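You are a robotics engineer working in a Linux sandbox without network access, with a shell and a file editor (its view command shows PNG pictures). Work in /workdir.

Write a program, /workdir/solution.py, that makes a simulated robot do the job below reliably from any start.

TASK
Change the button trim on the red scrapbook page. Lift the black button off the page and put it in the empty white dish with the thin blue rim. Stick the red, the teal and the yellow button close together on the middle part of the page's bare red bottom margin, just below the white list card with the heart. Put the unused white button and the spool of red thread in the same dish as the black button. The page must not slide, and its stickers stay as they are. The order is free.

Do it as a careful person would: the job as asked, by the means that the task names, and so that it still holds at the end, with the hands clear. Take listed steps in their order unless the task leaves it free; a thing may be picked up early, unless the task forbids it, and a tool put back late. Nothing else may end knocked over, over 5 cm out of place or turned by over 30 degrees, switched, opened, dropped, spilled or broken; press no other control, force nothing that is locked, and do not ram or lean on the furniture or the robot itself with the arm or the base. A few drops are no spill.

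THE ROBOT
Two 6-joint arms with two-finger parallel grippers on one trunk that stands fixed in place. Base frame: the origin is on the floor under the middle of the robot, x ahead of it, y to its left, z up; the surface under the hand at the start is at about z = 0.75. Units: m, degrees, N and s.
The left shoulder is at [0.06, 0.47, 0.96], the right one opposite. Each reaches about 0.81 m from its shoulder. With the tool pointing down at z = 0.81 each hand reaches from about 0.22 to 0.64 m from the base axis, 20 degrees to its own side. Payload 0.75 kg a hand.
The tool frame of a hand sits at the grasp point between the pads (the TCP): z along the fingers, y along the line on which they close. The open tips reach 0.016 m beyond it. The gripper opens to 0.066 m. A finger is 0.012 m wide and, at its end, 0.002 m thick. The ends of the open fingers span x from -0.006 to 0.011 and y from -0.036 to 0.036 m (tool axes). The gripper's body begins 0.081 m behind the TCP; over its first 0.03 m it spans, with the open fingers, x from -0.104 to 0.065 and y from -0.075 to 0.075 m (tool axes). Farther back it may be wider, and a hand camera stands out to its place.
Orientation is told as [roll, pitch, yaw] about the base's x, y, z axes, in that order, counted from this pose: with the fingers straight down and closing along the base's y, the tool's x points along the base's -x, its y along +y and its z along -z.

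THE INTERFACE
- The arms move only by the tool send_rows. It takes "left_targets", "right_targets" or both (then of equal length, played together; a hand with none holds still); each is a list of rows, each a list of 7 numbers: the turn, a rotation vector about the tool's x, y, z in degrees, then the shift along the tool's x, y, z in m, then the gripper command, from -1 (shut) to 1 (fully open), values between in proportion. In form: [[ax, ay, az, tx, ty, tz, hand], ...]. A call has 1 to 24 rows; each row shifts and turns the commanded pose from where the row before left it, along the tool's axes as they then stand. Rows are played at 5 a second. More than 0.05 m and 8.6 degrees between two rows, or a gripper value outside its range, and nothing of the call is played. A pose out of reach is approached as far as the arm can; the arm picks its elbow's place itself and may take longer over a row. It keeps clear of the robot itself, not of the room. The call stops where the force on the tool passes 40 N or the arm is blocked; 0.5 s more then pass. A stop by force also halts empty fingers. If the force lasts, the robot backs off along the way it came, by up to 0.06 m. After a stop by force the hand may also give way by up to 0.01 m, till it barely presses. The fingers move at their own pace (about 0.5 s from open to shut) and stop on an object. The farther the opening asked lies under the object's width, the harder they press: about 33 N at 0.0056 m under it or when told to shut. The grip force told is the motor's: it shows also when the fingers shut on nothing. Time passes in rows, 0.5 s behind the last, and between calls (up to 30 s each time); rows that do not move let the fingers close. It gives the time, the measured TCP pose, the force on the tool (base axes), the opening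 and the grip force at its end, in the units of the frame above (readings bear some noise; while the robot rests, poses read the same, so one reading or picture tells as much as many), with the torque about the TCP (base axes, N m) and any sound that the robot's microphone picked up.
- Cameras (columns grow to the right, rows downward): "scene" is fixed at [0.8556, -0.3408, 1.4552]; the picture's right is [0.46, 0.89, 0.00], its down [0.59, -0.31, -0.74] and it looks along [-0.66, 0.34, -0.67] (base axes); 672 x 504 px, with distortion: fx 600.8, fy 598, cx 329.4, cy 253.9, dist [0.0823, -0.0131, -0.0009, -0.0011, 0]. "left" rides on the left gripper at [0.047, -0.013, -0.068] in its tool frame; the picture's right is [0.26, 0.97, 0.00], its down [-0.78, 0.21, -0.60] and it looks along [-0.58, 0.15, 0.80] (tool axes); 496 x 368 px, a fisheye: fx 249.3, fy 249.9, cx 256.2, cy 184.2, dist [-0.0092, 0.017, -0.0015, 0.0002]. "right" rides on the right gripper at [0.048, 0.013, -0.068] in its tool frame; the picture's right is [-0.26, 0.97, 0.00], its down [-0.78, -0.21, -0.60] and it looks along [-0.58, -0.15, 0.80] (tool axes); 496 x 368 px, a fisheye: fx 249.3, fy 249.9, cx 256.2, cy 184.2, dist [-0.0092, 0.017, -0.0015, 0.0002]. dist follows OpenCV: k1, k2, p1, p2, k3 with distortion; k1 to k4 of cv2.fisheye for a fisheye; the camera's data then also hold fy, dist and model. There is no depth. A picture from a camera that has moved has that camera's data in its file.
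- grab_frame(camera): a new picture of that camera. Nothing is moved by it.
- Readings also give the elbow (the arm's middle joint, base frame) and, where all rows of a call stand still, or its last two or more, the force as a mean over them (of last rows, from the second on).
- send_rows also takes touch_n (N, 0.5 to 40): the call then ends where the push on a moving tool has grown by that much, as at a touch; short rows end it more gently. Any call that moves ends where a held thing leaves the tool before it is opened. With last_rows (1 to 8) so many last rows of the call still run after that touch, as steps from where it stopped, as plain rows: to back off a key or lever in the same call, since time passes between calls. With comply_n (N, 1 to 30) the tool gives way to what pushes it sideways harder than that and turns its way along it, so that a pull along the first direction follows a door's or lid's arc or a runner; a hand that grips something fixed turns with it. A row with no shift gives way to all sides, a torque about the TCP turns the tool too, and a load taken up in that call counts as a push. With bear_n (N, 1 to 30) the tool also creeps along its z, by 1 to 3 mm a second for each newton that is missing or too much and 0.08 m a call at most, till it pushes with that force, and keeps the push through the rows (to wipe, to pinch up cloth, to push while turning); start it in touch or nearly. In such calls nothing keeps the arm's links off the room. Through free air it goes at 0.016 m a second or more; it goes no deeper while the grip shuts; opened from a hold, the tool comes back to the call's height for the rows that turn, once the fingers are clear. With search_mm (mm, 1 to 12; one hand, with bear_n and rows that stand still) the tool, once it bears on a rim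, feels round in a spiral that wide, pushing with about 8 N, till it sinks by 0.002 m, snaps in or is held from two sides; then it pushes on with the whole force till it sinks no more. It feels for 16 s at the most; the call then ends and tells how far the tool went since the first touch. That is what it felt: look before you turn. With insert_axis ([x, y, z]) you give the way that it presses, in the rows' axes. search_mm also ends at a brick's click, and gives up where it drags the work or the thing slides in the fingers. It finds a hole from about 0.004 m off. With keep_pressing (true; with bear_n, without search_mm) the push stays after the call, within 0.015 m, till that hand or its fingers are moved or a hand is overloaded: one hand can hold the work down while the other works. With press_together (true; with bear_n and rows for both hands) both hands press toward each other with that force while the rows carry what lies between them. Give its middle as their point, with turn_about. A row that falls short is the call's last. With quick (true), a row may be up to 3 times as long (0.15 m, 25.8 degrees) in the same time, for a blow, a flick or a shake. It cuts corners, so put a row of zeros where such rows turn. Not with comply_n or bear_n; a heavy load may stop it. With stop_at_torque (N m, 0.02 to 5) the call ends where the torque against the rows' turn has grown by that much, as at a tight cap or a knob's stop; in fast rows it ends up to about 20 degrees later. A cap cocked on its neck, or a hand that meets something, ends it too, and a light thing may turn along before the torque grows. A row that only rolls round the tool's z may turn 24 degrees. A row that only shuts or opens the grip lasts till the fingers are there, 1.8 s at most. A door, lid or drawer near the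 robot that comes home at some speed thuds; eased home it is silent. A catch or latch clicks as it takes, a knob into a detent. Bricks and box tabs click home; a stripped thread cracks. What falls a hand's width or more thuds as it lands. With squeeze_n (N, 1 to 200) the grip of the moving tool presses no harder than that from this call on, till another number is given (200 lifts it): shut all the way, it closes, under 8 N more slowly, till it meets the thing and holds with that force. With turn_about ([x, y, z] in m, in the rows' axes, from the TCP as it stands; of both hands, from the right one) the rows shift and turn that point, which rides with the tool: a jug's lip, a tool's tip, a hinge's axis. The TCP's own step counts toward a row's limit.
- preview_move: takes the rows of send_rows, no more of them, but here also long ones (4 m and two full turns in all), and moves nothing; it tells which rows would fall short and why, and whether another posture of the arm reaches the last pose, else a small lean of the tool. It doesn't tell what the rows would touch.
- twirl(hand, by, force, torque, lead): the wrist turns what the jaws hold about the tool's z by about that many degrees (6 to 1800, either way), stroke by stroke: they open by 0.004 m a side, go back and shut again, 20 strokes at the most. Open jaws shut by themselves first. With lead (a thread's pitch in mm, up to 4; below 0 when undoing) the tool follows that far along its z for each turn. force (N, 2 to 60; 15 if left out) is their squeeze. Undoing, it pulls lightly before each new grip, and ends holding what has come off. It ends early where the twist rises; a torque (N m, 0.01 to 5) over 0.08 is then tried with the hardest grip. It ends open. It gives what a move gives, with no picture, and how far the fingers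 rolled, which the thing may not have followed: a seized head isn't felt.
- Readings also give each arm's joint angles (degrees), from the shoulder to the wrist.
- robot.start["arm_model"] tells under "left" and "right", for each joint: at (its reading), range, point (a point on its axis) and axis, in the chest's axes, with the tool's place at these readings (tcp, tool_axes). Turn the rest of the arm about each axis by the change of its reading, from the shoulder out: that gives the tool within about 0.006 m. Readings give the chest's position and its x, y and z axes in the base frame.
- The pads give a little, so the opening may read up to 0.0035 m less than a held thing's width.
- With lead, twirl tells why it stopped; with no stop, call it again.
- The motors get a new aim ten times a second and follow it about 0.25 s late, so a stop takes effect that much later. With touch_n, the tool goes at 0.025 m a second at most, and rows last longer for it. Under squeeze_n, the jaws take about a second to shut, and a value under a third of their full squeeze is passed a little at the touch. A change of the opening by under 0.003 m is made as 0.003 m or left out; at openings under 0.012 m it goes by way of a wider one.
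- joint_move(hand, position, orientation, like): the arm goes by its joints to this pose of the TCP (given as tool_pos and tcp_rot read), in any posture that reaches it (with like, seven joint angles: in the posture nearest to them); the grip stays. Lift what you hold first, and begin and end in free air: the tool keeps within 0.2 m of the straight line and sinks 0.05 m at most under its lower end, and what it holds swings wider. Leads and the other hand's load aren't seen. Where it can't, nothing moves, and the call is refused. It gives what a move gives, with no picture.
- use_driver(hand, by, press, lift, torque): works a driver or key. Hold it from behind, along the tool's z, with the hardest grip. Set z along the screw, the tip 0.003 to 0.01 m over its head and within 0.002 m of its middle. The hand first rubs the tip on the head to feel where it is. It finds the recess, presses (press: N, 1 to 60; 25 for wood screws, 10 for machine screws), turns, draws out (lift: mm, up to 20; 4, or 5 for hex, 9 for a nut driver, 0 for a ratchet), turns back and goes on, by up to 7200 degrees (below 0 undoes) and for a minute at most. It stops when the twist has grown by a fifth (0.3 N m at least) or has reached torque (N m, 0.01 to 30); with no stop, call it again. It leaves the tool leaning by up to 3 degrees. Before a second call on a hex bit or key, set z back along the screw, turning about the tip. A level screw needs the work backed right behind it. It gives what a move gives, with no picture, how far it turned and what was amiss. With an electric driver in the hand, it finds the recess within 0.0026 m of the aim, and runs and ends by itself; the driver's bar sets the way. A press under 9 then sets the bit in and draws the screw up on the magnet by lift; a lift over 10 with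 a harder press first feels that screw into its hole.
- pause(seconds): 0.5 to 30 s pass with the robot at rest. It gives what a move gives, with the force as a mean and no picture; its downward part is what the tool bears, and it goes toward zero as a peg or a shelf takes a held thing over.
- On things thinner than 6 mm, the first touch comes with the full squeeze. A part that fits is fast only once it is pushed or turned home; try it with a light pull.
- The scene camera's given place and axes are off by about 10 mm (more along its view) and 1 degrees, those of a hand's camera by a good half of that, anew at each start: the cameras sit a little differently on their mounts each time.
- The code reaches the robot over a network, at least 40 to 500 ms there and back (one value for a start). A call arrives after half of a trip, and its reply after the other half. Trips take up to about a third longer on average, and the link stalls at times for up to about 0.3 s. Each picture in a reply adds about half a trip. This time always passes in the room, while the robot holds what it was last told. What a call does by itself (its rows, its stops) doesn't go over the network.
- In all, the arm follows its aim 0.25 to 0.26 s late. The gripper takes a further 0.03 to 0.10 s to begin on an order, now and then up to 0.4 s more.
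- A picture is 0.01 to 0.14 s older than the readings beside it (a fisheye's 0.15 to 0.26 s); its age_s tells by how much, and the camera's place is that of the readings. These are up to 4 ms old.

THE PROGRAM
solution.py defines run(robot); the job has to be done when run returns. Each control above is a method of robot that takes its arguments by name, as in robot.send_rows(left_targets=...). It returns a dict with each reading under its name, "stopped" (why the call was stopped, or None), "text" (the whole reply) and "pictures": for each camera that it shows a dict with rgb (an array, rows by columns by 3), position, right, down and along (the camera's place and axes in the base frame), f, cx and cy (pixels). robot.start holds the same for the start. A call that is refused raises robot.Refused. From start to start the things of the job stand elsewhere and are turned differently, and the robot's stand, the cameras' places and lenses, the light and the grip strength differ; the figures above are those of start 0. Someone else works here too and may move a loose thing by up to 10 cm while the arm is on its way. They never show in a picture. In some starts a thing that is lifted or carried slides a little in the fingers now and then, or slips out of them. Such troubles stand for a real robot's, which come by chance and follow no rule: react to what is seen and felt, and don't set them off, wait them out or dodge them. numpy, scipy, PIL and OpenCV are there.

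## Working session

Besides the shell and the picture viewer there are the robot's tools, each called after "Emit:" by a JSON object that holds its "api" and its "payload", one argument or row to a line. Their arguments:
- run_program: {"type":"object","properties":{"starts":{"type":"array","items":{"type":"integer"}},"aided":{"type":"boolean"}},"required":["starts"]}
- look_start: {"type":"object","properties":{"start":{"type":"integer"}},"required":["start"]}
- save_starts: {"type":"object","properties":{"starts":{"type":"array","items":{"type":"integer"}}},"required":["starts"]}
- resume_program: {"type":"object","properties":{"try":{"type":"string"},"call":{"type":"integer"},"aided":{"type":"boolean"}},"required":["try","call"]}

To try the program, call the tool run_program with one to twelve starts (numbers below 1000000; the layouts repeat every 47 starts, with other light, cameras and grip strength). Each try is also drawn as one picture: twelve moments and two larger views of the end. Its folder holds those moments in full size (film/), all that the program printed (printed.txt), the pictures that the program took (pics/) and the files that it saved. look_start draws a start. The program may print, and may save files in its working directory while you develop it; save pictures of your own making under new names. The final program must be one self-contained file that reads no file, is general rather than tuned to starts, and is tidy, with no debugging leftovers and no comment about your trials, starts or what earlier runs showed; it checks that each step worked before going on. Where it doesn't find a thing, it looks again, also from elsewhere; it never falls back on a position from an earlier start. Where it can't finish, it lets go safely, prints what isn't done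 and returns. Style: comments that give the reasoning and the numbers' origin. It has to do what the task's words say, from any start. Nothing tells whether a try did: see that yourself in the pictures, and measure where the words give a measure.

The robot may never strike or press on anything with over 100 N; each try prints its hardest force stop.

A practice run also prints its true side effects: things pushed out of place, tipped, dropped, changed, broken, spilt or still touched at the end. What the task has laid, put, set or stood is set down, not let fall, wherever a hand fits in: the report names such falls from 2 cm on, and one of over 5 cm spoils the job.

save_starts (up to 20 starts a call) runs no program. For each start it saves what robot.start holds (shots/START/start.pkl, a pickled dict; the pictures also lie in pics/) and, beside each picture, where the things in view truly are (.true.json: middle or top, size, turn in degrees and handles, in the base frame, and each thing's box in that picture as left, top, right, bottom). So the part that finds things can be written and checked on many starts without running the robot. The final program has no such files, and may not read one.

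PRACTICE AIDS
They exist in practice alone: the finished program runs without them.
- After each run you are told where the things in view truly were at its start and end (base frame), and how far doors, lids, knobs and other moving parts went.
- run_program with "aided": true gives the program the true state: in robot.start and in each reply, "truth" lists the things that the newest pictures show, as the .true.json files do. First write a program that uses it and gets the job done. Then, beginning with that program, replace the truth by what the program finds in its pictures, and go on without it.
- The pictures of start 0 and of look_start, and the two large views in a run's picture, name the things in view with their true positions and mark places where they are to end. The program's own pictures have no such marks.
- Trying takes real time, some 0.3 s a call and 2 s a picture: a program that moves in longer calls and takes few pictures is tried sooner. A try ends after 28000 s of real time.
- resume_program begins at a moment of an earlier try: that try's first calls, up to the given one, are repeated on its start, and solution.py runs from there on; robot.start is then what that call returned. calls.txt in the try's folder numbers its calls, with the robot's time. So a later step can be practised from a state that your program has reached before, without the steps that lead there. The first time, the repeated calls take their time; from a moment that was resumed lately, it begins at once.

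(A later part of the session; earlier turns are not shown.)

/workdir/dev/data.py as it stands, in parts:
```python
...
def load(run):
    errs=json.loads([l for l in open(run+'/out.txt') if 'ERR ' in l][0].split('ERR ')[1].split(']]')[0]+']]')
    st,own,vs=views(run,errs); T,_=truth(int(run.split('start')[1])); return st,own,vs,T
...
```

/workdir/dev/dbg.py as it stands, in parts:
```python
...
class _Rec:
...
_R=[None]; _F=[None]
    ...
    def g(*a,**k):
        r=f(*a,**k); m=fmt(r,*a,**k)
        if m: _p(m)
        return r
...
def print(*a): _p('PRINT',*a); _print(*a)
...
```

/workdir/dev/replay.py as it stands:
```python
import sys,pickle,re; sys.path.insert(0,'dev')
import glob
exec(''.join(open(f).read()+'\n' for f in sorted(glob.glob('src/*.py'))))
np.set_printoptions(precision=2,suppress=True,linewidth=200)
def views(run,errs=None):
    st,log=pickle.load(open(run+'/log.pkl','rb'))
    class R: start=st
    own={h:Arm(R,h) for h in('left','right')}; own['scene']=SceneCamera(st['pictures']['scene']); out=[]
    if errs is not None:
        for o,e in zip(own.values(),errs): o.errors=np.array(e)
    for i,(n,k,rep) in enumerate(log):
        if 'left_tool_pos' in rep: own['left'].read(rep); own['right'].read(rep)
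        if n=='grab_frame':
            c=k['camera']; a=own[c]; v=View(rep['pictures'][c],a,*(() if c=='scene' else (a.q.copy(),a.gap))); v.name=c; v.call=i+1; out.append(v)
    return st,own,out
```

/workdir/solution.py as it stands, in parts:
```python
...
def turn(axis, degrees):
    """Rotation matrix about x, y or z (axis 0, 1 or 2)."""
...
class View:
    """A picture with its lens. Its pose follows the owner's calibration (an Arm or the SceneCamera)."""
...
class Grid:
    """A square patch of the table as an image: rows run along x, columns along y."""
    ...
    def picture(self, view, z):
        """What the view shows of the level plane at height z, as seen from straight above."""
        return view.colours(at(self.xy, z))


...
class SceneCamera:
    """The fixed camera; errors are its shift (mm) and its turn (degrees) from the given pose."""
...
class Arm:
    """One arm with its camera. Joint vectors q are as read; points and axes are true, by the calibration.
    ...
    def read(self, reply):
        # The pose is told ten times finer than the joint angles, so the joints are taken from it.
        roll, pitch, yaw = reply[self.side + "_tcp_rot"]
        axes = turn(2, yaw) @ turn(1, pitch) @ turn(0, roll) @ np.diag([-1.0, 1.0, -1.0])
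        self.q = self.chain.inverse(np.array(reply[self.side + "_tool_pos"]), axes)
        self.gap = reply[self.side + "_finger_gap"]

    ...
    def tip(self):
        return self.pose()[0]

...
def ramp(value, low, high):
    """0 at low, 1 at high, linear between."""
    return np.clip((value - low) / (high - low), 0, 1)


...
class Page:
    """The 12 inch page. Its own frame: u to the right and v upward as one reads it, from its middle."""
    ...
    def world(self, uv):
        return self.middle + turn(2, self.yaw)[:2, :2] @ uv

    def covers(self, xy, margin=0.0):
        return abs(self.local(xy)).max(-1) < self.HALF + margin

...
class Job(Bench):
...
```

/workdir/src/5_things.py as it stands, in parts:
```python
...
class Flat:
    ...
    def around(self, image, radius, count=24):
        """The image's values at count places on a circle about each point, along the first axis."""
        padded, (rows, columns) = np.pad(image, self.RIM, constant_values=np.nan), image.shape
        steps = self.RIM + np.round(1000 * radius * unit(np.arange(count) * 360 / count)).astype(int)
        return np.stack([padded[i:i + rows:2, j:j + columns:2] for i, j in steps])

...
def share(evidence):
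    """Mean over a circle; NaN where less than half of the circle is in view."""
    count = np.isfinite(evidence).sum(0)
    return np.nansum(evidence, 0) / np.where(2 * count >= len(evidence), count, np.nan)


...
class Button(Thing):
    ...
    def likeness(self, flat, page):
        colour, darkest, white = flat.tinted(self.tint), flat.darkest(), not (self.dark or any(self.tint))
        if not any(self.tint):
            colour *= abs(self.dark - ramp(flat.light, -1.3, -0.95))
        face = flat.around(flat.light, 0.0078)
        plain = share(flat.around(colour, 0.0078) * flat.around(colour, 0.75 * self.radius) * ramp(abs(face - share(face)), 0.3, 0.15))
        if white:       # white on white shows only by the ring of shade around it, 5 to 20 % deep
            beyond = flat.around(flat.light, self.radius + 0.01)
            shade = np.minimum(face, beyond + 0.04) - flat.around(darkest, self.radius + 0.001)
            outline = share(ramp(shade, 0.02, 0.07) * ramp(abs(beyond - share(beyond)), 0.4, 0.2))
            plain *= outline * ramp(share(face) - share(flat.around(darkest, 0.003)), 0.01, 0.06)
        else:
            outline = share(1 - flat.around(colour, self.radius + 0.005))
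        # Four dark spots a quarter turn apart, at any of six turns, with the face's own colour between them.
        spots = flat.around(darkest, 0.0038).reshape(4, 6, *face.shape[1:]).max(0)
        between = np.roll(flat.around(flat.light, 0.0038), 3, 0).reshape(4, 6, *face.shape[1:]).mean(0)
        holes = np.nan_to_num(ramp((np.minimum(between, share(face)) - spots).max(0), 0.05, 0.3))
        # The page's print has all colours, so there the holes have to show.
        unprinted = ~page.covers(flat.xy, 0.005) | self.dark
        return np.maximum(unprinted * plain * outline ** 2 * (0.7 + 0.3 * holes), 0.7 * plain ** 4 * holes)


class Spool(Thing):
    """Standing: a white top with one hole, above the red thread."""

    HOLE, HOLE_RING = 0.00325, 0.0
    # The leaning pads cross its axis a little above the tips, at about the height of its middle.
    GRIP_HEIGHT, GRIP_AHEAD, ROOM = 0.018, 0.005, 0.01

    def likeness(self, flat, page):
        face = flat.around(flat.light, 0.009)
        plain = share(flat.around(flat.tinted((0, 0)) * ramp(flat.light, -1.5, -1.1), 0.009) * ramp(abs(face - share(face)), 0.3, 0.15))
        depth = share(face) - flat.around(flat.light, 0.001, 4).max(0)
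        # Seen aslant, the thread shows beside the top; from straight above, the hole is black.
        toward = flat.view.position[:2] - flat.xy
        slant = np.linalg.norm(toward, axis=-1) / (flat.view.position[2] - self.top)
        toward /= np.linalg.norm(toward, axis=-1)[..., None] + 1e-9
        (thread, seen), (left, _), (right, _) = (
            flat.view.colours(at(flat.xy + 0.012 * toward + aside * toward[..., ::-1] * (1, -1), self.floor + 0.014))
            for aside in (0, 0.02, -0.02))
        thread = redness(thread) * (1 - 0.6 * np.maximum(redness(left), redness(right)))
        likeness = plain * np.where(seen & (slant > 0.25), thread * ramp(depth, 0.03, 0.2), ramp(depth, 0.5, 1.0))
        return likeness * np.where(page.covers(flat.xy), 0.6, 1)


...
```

View /workdir/pics/m1.png

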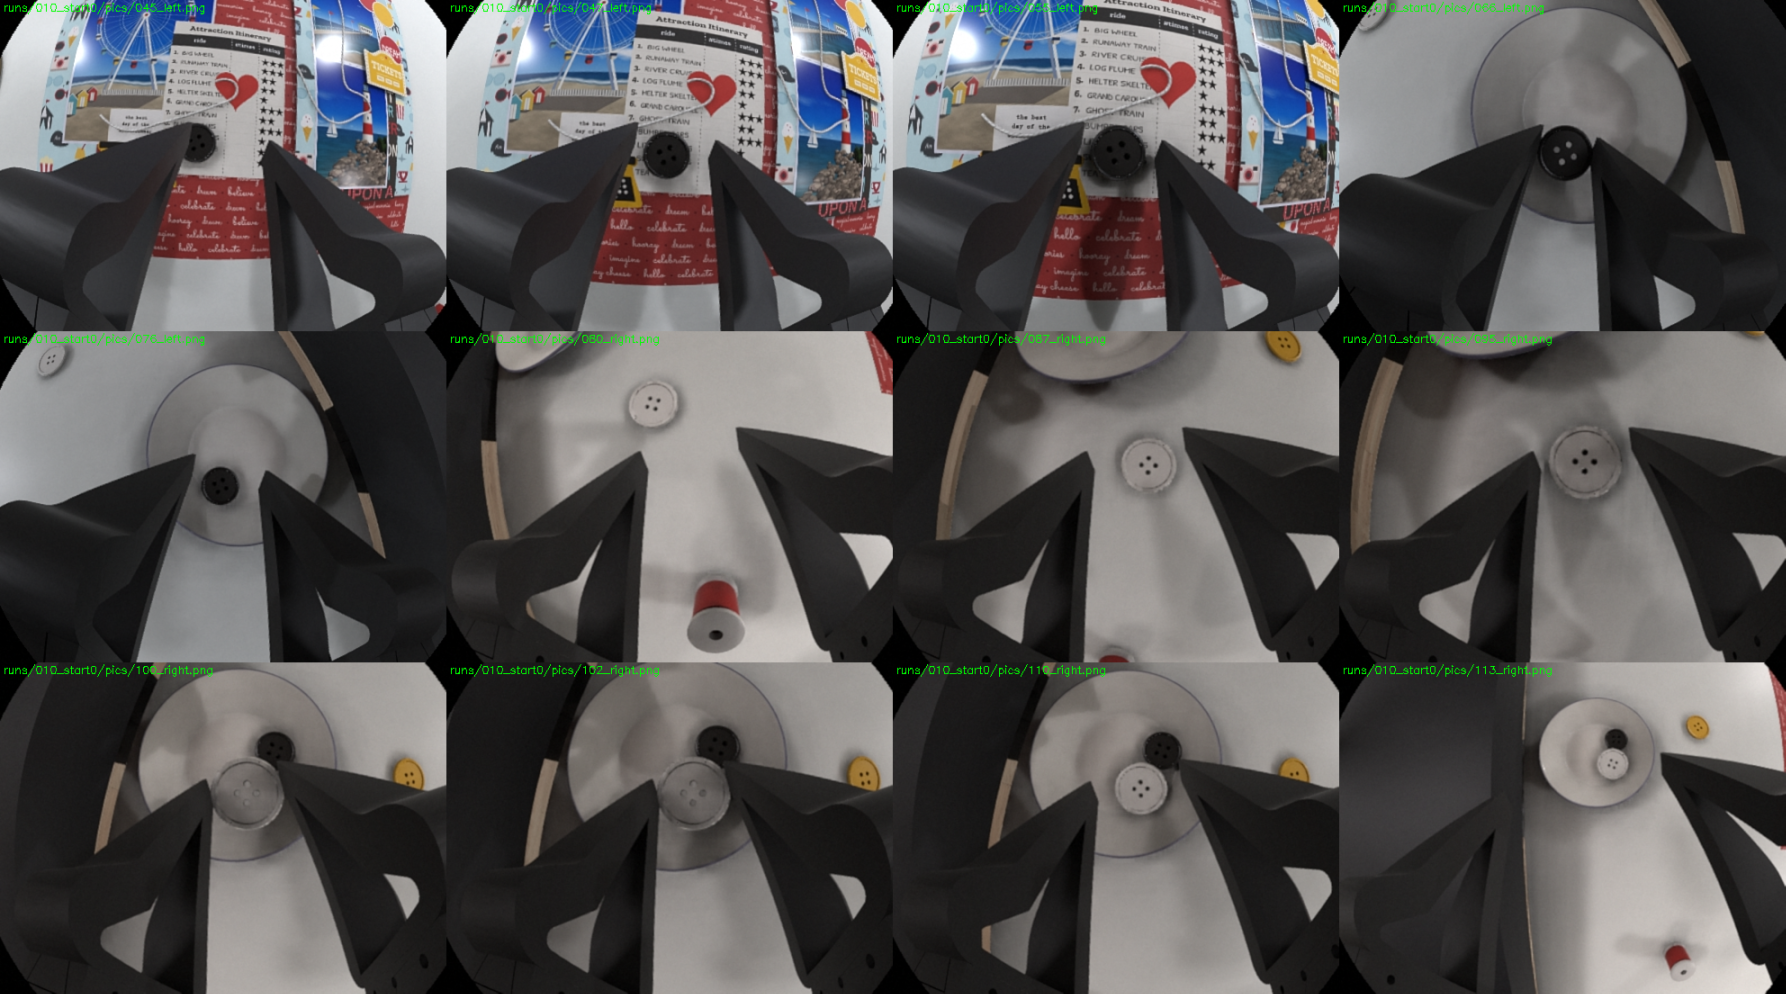

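```bash
cd /workdir && python3 - <<'E'
p='/workdir/src/5_things.py'; s=open(p).read()
old=s[s.index("        if white:       # white on white"):s.index("class Spool")]
new='''        if white:       # white on white shows only by the ring of shade around it, 5 to 20 % deep
            beyond = flat.around(flat.light, self.radius + 0.01)
            shade = np.minimum(face, beyond + 0.04) - flat.around(darkest, self.radius + 0.001)
            outline = share(ramp(shade, 0.02, 0.07) * ramp(abs(beyond - share(beyond)), 0.4, 0.2)) ** 3
            outline *= ramp(share(face) - share(flat.around(darkest, 0.003)), 0.01, 0.06)
        else:
            outline = share(1 - flat.around(colour, self.radius + 0.005)) ** 2
        # Four dark spots a quarter turn apart, at any of six turns, with the face's own colour between them.
        spots = flat.around(darkest, self.HOLE_RING).reshape(4, 6, *face.shape[1:]).max(0)
        between = np.roll(flat.around(flat.light, self.HOLE_RING), 3, 0).reshape(4, 6, *face.shape[1:]).mean(0)
        holes = np.nan_to_num(ramp((np.minimum(between, share(face)) - spots).max(0), 0.05, 0.3))
        # The page's print has all colours, so there the holes have to show.
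        unprinted = ~page.covers(flat.xy, 0.005) | self.dark
        return np.fmax(unprinted * plain * outline * (0.7 + 0.3 * holes), 0.75 * plain ** 4 * holes)


'''
s=s.replace(old,new); open(p,'w').write(s)
E
cat > dev/spy.py <<'E'
# scene picture after every move made low over the page
_SPY=[]
_play=Arm.play
def _spy_play(s,*a,**k):
    try: return _play(s,*a,**k)
    finally:
        j=_J[0]
        if j.page is not None and j.page.covers(s.tip,0.03) and s.tip[2]<0.80 and _sys._getframe(1).f_code.co_name!='xx':
            fr=_sys._getframe(1); names=[]
            while fr and len(names)<4:
                if fr.f_code.co_name not in('g','_spy_play'): names.append(fr.f_code.co_name)
                fr=fr.f_back
            pic=_R[0]._r.grab_frame(camera='scene')['pictures']['scene']
            _SPY.append((len(_R[0].log),'<'.join(names[:3]),s.tip,s.command-s.q,pic,j.scene.errors.copy(),j.page.middle,j.page.yaw))
            _pk.dump(_SPY,open('spy.pkl','wb'))
Arm.play=_spy_play
_J=[None]; _init=Job.__init__
def _i(s,r): _init(s,r); _J[0]=s
Job.__init__=_i
E
cat > dev/slide.py <<'E'
exec(open('dev/replay.py').read())
S=pickle.load(open(sys.argv[1]+'/spy.pkl','rb'))
pg=Page.__new__(Page); pg.middle,pg.yaw=S[0][6],S[0][7]; M=pg.world((-0.013,-0.13))
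sc=SceneCamera(S[0][4]); sc.errors=S[0][5]; g=Grid(pg.middle,0.2,0.0008)
def flat(p):
    v=View(p,sc); im,ok=g.picture(v,0.751); return im,ok&pg.covers(g.xy,0.004)
def hp(im):
    l=np.log(im.mean(2)+8); h=l-cv2.GaussianBlur(l,(0,0),6); return np.clip(128+h*200,0,255).astype(np.uint8)
def shift(a,b):
    dark=lambda x:x[0].max(2)<70
    m=cv2.erode((a[1]&~ndimage.binary_opening(dark(a),iterations=3)&~ndimage.binary_opening(dark(b),iterations=3)).astype(np.uint8),np.ones((17,17)))
    A,B=hp(a[0]),hp(b[0]); p=cv2.goodFeaturesToTrack(A,400,0.02,6,mask=m)
    if p is None or len(p)<6: return None
    q,st,_=cv2.calcOpticalFlowPyrLK(A,B,p,None,winSize=(21,21),maxLevel=2); p,q=p[st[:,0]>0,0],q[st[:,0]>0,0]
    P,Q=[(g.corner+g.step*x[:,::-1]-M)*1e3 for x in(p,q)]
    r=least_squares(lambda c:((P@turn(2,c[2])[:2,:2].T+c[:2])-Q).ravel(),np.r_[np.median(Q-P,0),0],loss='cauchy',f_scale=0.15).x
    return r,len(P)
F=[flat(s[4]) for s in S]; tot=np.zeros(3)
for i in range(1,len(S)):
    r=shift(F[i-1],F[i])
    if r is None: print(S[i][0],S[i][1],'none'); continue
    tot+=r[0]
    if len(sys.argv)>2 or np.linalg.norm(r[0][:2])>0.15: print('%4d %-22s tip d%s z%.1f lag %s page d%s n%d total %s'%(S[i][0],S[i][1],((S[i][2]-S[i-1][2])*1e3).round(1),S[i][2][2]*1e3,S[i][3][:3],r[0],r[1],tot))
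print('total',tot)
E
cat src/*.py dev/dbg.py dev/spy.py > solution.py
```

```text
(no output)
```

Emit:
{"api": "run_program", "payload": {
  "starts": [1,13]
}}

```text
start 1: the program ran to its end; ended at 485 s after 306 calls; force stops 0; side effects: none; picture: runs/011_start1/film.png
truly, at the start (base frame, m): self-adhesive button middle [0.571, 0.075, 0.754], turned -70.0 degrees; bead dish middle [0.291, 0.061, 0.762], turned -79.0 degrees; self-adhesive button middle [0.368, 0.252, 0.753], turned 24.0 degrees; page bottom margin top [0.518, 0.055, 0.75], turned -95.0 degrees; self-adhesive button middle [0.384, 0.152, 0.753], turned 163.0 degrees; self-adhesive button middle [0.389, 0.013, 0.753], turned 47.0 degrees; self-adhesive button middle [0.389, -0.234, 0.753], turned -109.0 degrees; thread spool middle [0.328, -0.124, 0.771], turned -131.0 degrees; short piece of twine middle [0.591, 0.087, 0.753]; film strip paper middle [0.543, 0.34, 0.75], its own corners [[0.516, 0.348, 0.75], [0.527, 0.316, 0.75], [0.57, 0.331, 0.75], [0.56, 0.364, 0.75]], 100% lying open; heart sticker middle [0.603, 0.05, 0.752], turned -90.0 degrees; paper camera middle [0.543, 0.362, 0.752], its own corners [[0.525, 0.384, 0.752], [0.514, 0.358, 0.752], [0.561, 0.34, 0.752], [0.572, 0.365, 0.753]], 100% lying open; black paper offcut middle [0.516, 0.386, 0.75], its own corners [[0.475, 0.393, 0.75], [0.508, 0.351, 0.75], [0.554, 0.375, 0.75], [0.526, 0.427, 0.75]], 100% lying open; paper pennant middle [0.546, 0.367, 0.752], its own corners [[0.533, 0.367, 0.752], [0.533, 0.365, 0.752], [0.563, 0.355, 0.753], [0.554, 0.381, 0.752]], 100% lying open; paper label middle [0.519, 0.408, 0.752], its own corners [[0.519, 0.422, 0.752], [0.514, 0.395, 0.752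], [0.519, 0.393, 0.752], [0.524, 0.421, 0.752]], 100% lying open; paper word strip middle [0.51, 0.414, 0.751], its own corners [[0.508, 0.428, 0.751], [0.507, 0.4, 0.751], [0.512, 0.399, 0.751], [0.513, 0.428, 0.751]], 100% lying open
truly, at the end (base frame, m): self-adhesive button middle [0.31, 0.073, 0.76], turned 174.0 degrees; bead dish middle [0.291, 0.061, 0.762], turned -79.0 degrees; self-adhesive button middle [0.52, 0.081, 0.753], turned 16.0 degrees; page bottom margin top [0.52, 0.051, 0.75], turned -95.0 degrees; self-adhesive button middle [0.519, 0.025, 0.753], turned -172.0 degrees; self-adhesive button middle [0.521, 0.055, 0.753], turned 64.0 degrees; self-adhesive button middle [0.306, 0.048, 0.762], turned -77.0 degrees; thread spool middle [0.326, -0.125, 0.771], turned -129.0 degrees; paper word strip middle [0.51, 0.414, 0.751], its own corners [[0.508, 0.428, 0.751], [0.507, 0.4, 0.751], [0.512, 0.399, 0.751], [0.513, 0.428, 0.751]], 100% lying open; paper label middle [0.519, 0.408, 0.752], its own corners [[0.519, 0.422, 0.752], [0.514, 0.395, 0.752], [0.519, 0.393, 0.752], [0.524, 0.421, 0.752]], 100% lying open; black paper offcut middle [0.516, 0.386, 0.75], its own corners [[0.475, 0.393, 0.75], [0.508, 0.351, 0.75], [0.554, 0.375, 0.75], [0.526, 0.427, 0.75]], 100% lying open; starry paper card middle [0.538, 0.426, 0.751], its own corners [[0.517, 0.461, 0.751], [0.512, 0.386, 0.751], [0.56, 0.391, 0.752], [0.562, 0.466, 0.752]], 100% lying open; white tape roll middle [0.544, 0.418, 0.757], turned -90.0 degrees; seat ticket middle [0.542, 0.411, 0.752], its own corners [[0.53, 0.433, 0.752], [0.535, 0.386, 0.752], [0.552, 0.389, 0.752], [0.551, 0.436, 0.752]], 100% lying open; paper ticket middle [0.545, 0.419, 0.752], its own corners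 [[0.526, 0.427, 0.752], [0.545, 0.397, 0.752], [0.564, 0.41, 0.753], [0.544, 0.44, 0.752]], 100% lying open; paper camera middle [0.543, 0.362, 0.752], its own corners [[0.525, 0.384, 0.752], [0.514, 0.358, 0.752], [0.561, 0.34, 0.752], [0.572, 0.365, 0.753]], 100% lying open
the spool is not held: the fingers are 23 mm apart
the spool is not held: the fingers are 23 mm apart
the spool is not held: the fingers are 23 mm apart
the spool is not held: the fingers are 23 mm apart
the spool is not held: the fingers are 22 mm apart
the spool is not held: the fingers are 23 mm apart
the spool is not held: the fingers are 23 mm apart
not done: ['spool']

start 13: the program ran to its end; ended at 648 s after 342 calls; force stops 0; side effects: none; picture: runs/011_start13/film.png
truly, at the start (base frame, m): self-adhesive button middle [0.571, 0.075, 0.754], turned -70.0 degrees; bead dish middle [0.269, 0.061, 0.762], turned 22.0 degrees; self-adhesive button middle [0.216, 0.173, 0.753], turned 86.0 degrees; page bottom margin top [0.518, 0.054, 0.75], turned -95.0 degrees; self-adhesive button middle [0.381, 0.137, 0.753], turned 106.0 degrees; self-adhesive button middle [0.394, -0.068, 0.753], turned -149.0 degrees; self-adhesive button middle [0.422, -0.192, 0.753], turned -87.0 degrees; thread spool middle [0.21, -0.134, 0.771], turned 163.0 degrees; short piece of twine middle [0.591, 0.087, 0.753]; ticket booth sticker middle [0.633, -0.081, 0.756], turned -90.0 degrees; film strip paper middle [0.543, 0.34, 0.75], its own corners [[0.516, 0.348, 0.75], [0.527, 0.316, 0.75], [0.57, 0.331, 0.75], [0.56, 0.363, 0.75]], 100% lying open; heart sticker middle [0.603, 0.05, 0.752], turned -90.0 degrees; long piece of twine middle [0.628, -0.031, 0.755]; paper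 camera middle [0.543, 0.362, 0.752], its own corners [[0.525, 0.384, 0.752], [0.514, 0.358, 0.752], [0.561, 0.339, 0.752], [0.572, 0.365, 0.753]], 100% lying open; black paper offcut middle [0.516, 0.386, 0.75], its own corners [[0.475, 0.392, 0.75], [0.508, 0.351, 0.75], [0.554, 0.375, 0.75], [0.526, 0.427, 0.75]], 100% lying open; scrapbook page middle [0.646, 0.03, 0.752], turned -95.0 degrees
truly, at the end (base frame, m): self-adhesive button middle [0.286, 0.075, 0.76], turned 172.0 degrees; bead dish middle [0.269, 0.061, 0.762], turned 22.0 degrees; self-adhesive button middle [0.526, 0.078, 0.753], turned 95.0 degrees; page bottom margin top [0.519, 0.048, 0.75], turned -95.0 degrees; self-adhesive button middle [0.519, 0.019, 0.753], turned 136.0 degrees; self-adhesive button middle [0.521, 0.051, 0.753], turned -140.0 degrees; self-adhesive button middle [0.283, 0.048, 0.761], turned -50.0 degrees; thread spool middle [0.211, -0.133, 0.771], turned 162.0 degrees; black paper offcut middle [0.516, 0.386, 0.75], its own corners [[0.475, 0.392, 0.75], [0.508, 0.351, 0.75], [0.554, 0.375, 0.75], [0.526, 0.427, 0.75]], 100% lying open; film strip paper middle [0.543, 0.34, 0.75], its own corners [[0.516, 0.348, 0.75], [0.527, 0.316, 0.75], [0.57, 0.331, 0.75], [0.56, 0.363, 0.75]], 100% lying open; card strip middle [0.53, -0.565, 0.75], turned -93.0 degrees
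the red button is not held: the fingers are 0 mm apart
the spool is not held: the fingers are 23 mm apart
the spool is not held: the fingers are 22 mm apart
the spool is not held: the fingers are 22 mm apart
the spool is not held: the fingers are 23 mm apart
the spool is not held: the fingers are 23 mm apart
the spool is not held: the fingers are 23 mm apart
the spool is not held: the fingers are 22 mm apart
not done: ['spool']
```

```bash
cd /workdir; python3 dev/slide.py runs/011_start1 | cut -c1-170; python3 dev/slide.py runs/011_start13 | cut -c1-170
```

```text
  41 grip<take<deliver      tip d[1.  0.6 0.1] z753.3 lag [-0.03 -0.57  0.15] page d[ 0.1  -1.11  0.14] n400 total [ 0.1  -1.11  0.15]
 106 put<deliver<work       tip d[ -1.8   1.6 -10.1] z751.8 lag [ 0.05 -1.44  0.48] page d[ 0.9  -0.9   0.04] n400 total [ 0.99 -2.    0.18]
 107 relax<put<deliver      tip d[ 0.2 -0.2  0.1] z751.9 lag [0.07 0.22 0.54] page d[ 0.17 -0.17  0.01] n400 total [ 1.16 -2.16  0.19]
 130 relax<put<deliver      tip d[ 0.2 -0.2  0.2] z753.7 lag [-0.15  0.21  0.82] page d[ 0.17 -0.24  0.03] n400 total [ 1.27 -2.36  0.22]
 152 put<deliver<work       tip d[ -2.    2.  -12.3] z751.9 lag [ 0.05 -1.32  0.8 ] page d[ 1.17 -0.71  0.01] n400 total [ 2.44 -3.05  0.23]
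 153 relax<put<deliver      tip d[ 0.1 -0.1  0.1] z752.0 lag [0.05 0.22 0.86] page d[ 0.11 -0.11  0.01] n400 total [ 2.55 -3.16  0.23]
total [ 2.59 -3.13  0.23]
  41 grip<take<deliver      tip d[0.9 0.7 0.1] z753.1 lag [ 0.02 -0.38  0.22] page d[ 0.18 -2.83  0.17] n400 total [ 0.19 -2.82  0.17]
 102 put<deliver<work       tip d[ -2.2   1.4 -11. ] z752.1 lag [-0.06 -1.92  0.18] page d[ 0.3  -0.61 -0.02] n400 total [ 0.42 -3.32  0.15]
 143 put<deliver<work       tip d[ -3.3  -0.6 -11.7] z753.4 lag [ 0.13 -3.72  0.68] page d[ 0.53 -1.35  0.07] n400 total [ 0.8  -4.49  0.21]
 144 relax<put<deliver      tip d[ 0.5 -1.1  4.6] z758.0 lag [ 0.2  -0.37  0.41] page d[-0.02 -0.71  0.13] n400 total [ 0.78 -5.2   0.34]
 164 put<deliver<work       tip d[-0.4 -0.3 -9.7] z750.9 lag [-0.02 -3.52  0.28] page d[ 0.24 -0.4   0.04] n400 total [ 1.04 -5.62  0.39]
 165 relax<put<deliver      tip d[ 0.5 -0.4  4.7] z755.6 lag [ 0.02 -0.25  0.39] page d[-0.55 -0.04  0.13] n400 total [ 0.49 -5.66  0.52]
 185 put<deliver<work       tip d[ -1.4  -0.2 -12.1] z753.0 lag [-0.02 -3.81  0.3 ] page d[ 0.43 -0.43  0.02] n400 total [ 0.92 -6.09  0.55]
 186 relax<put<deliver      tip d[-0.2 -1.2  3.2] z756.2 lag [ 0.09 -0.08  0.37] page d[ 0.1  -0.15  0.01] n400 total [ 1.02 -6.24  0.56]
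total [ 1.02 -6.26  0.56]
```

```bash
cd /workdir && grep -v "locate \(dish\|spool\)" runs/011_start13/out.txt | cut -c1-150 | sed -n 1,110p
```

```text
  28    62 ERR [[0.805, 0.188, -0.032, -3.016, 1.017, -3.412, 3.543, -7.8, -9.29, -0.394, 0.246, -0.598], [0.112, -0.076, 0.159, -1.372, 1.642, -0.075
  28    62   page 0.88 [643.2  27.7] 264.9
  28    62   locate black button [566.5  72.5] 0.61 n13
  28    62   locate white button [ 417. -193.] 0.66 n13
  28    62   locate red button [213.5 171.5] 0.59 n13
  28    62   locate teal button [378.5 134.5] 0.78 n13
  28    62   locate yellow button [390. -70.] 0.84 n13
  28    62 PLAN black button left tilt 32 relay None
  33   104   locate black button [567.  73.] 0.95 n1
  35   108   centre black button d[-0.2 -0.6]
  36   110   aim miss 0.6 h 14.8 q [-44.  24.  50.  30.  37. 132.]
  39   118   sink -1.1 tip [568.3  71.5 753. ]
  40   118   centre black button d[ 0.  -0.2]
  41   121   grip 0.0 -> 21.8 tip [569.2  72.1 753.1]
  42   124 TOOK black button hold [-2.8 -0.   0. ]
  48   143   centre black button d[-0.2 -1. ]
  49   146   aim miss 0.9 h 15.9 q [-48.  46.  91. -41.  46. -63.]
  54   156   sink -0.7 tip [282.8  71.8 767.6]
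  55   158   relax tip [282.8  72.6 767.3]
  56   159   grip 29.3 -> 28.8 tip [282.8  72.5 767.4]
  58   161   locate black button [281.5  73. ] 0.90 n1
  58   161 PUT black button at [281.5  73. ] uv [ -13.1 -364.3] dish [16.5 16. ]
  58   161 PLAN white button right tilt 32 relay None
  61   171   locate white button [ 416. -196.] 0.95 n1
  63   174   centre white button d[0.8 1.2]
  64   176   aim miss 0.3 h 11.8 q [ 25.  48. 100.  56.  32.  70.]
  67   183   sink -0.2 tip [ 415.7 -195.9  752.3]
  68   183   centre white button d[0. 0.]
  69   186   grip 0.0 -> 28.8 tip [ 415.6 -195.7  752.2]
  70   188 TOOK white button hold [-0.3 -0.   2.3]
  74   194   centre white button dNone
  75   196   aim miss 0.1 h 15.8 q [56. 34. 66. 41. 48. 89.]
  77   201   sink -2.2 tip [280.9  43.8 767. ]
  78   202   relax tip [280.1  44.  767.4]
  79   204   grip 36.3 -> 35.8 tip [280.7  44.5 767.6]
  81   206   locate white button [279.   45.5] 0.71 n1
  81   206 PUT white button at [279.   45.5] uv [  14.5 -364.4] dish [ 14.  -13.5]
  81   206 PLAN yellow button left tilt 32 relay None
  84   219   locate yellow button [390. -72.] 0.95 n1
  86   222   centre yellow button d[-0.4  1. ]
  89   226   aim miss 0.4 h 14.5 q [ -54.   26.   54.  -26.   36. -123.]
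  93   233   sink -0.4 tip [388.9 -70.3 752.1]
  94   233   centre yellow button d[0.2 0. ]
  95   236   grip 0.0 -> 26.9 tip [389.2 -69.4 750.9]
  96   238 TOOK yellow button hold [ 0.9 -0.   1.6]
  98   241   page 0.73 [642.8  24.8] 264.8
 100   245   centre yellow button d[0.4 0. ]
 101   247   aim miss 0.5 h 12.0 q [ -36.   27.   58.  -32.   38. -110.]
 103   256   relax tip [515.4  52.6 752.2]
 104   257   grip 34.3 -> 33.9 tip [513.9  53.1 751.1]
 106   261   locate yellow button [515.7  49.4] 0.71 n1
 106   261 PUT yellow button at [515.7  49.4] uv [ -13.  -128.8] dish [250.7  -9.6]
 106   261 PLAN red button left tilt 32 relay None
 108   266   locate red button [211. 171.] 0.95 n1
 110   270   centre red button d[ 2.  -0.8]
 112   274   aim miss 0.1 h 16.3 q [-46.  58. 118. -51.  35. -43.]
 118   285   sink 3.0 tip [213.3 169.1 755.5]
 119   285   centre red button d[0. 0.]
 120   288   grip 0.0 -> 0.0 tip [210.9 168.9 755.8]
 120   288 PRINT the red button is not held: the fingers are 0 mm apart
 121   289   grip 8.0 -> 8.0 tip [211.3 169.  755.9]
 125   296   locate red button [215.5 165.5] 0.83 n2
 125   296 PLAN red button left tilt 32 relay None
 127   301   locate red button [215. 165.] 0.95 n1
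 129   304   centre red button d[1.2 0.8]
 131   308   aim miss 0.3 h 10.6 q [-45.  56. 118. -54.  36. -45.]
 134   314   sink 0.2 tip [215.6 164.9 752.7]
 135   314   centre red button d[0. 0.]
 136   316   grip 0.0 -> 23.7 tip [214.9 165.  752.2]
 137   318 TOOK red button hold [-2.3 -0.   1.2]
 139   323   page 0.84 [642.8  23.5] 264.7
 141   326   centre red button d[6.6 1.6]
 142   329   aim miss 0.7 h 12.5 q [-32.  25.  54. -34.  50. -94.]
 144   338   relax tip [512.7  73.1 758. ]
 145   340   grip 31.3 -> 30.7 tip [512.7  73.3 758.4]
 147   342   locate red button [512.   74.1] 0.71 n1
 147   342 PUT red button at [512.   74.1] uv [ -38.4 -134.9] dish [247.   15.1]
 147   342 PLAN red button left tilt 32 relay None
 149   346   locate red button [511.5  75.6] 0.71 n1
 151   350   centre red button d[ 1.6 -0.6]
 153   354   aim miss 0.4 h 11.1 q [ -35.   30.   65.  -34.   34. -107.]
 155   359   sink -0.2 tip [514.1  74.  752.6]
 156   359   centre red button d[0.  0.4]
 157   362   grip 0.0 -> 23.8 tip [513.9  74.7 751.2]
 158   366 TOOK red button hold [-1.2  0.   0.3]
 160   368   page 0.85 [643.1  22.2] 265.0
 162   372   centre red button dNone
 163   374   aim miss 0.3 h 9.4 q [-32.  23.  50. -33.  53. -91.]
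 165   383   relax tip [521.2  75.4 755.6]
 166   385   grip 31.3 -> 30.9 tip [521.5  74.2 757.6]
 168   388   locate red button [522.1  74.2] 0.71 n1
 168   388 PUT red button at [522.1  74.2] uv [ -41.3 -125.1] dish [257.1  15.2]
 168   388 PLAN teal button left tilt 32 relay None
 170   392   locate teal button [377. 133.] 0.95 n1
 172   395   centre teal button d[0.6 1. ]
 174   398   aim miss 0.5 h 11.9 q [-35.  46.  96. -49.  34. -70.]
 176   403   sink -0.4 tip [379.2 134.1 752.1]
 177   403   centre teal button d[0.  0.2]
 178   405   grip 0.0 -> 21.9 tip [379.6 132.4 752.7]
 179   408 TOOK teal button hold [-2.7  0.   1.5]
 181   411   page 0.69 [643.2  24.8] 265.7
 183   414   centre teal button d[ 0.6 -0.6]
 184   417   aim miss 0.3 h 12.0 q [ -41.   25.   54.  -23.   34. -130.]
 186   426   relax tip [514.6  15.1 756.2]
 187   428   grip 29.3 -> 29.0 tip [515.3  14.7 758.2]
 189   430   locate teal button [514.   14.4] 0.71 n1
 189   430 PUT teal button at [514.   14.4] uv [  19.9 -128.1] dish [248.  -45.6]
 189   430 PLAN spool right tilt 32 relay None
 194   446   centre spool d[-1.2  0.2]
 197   452   aim miss 0.3 h 9.5 q [ 50.  52. 105.  43.  48.  49.]
```

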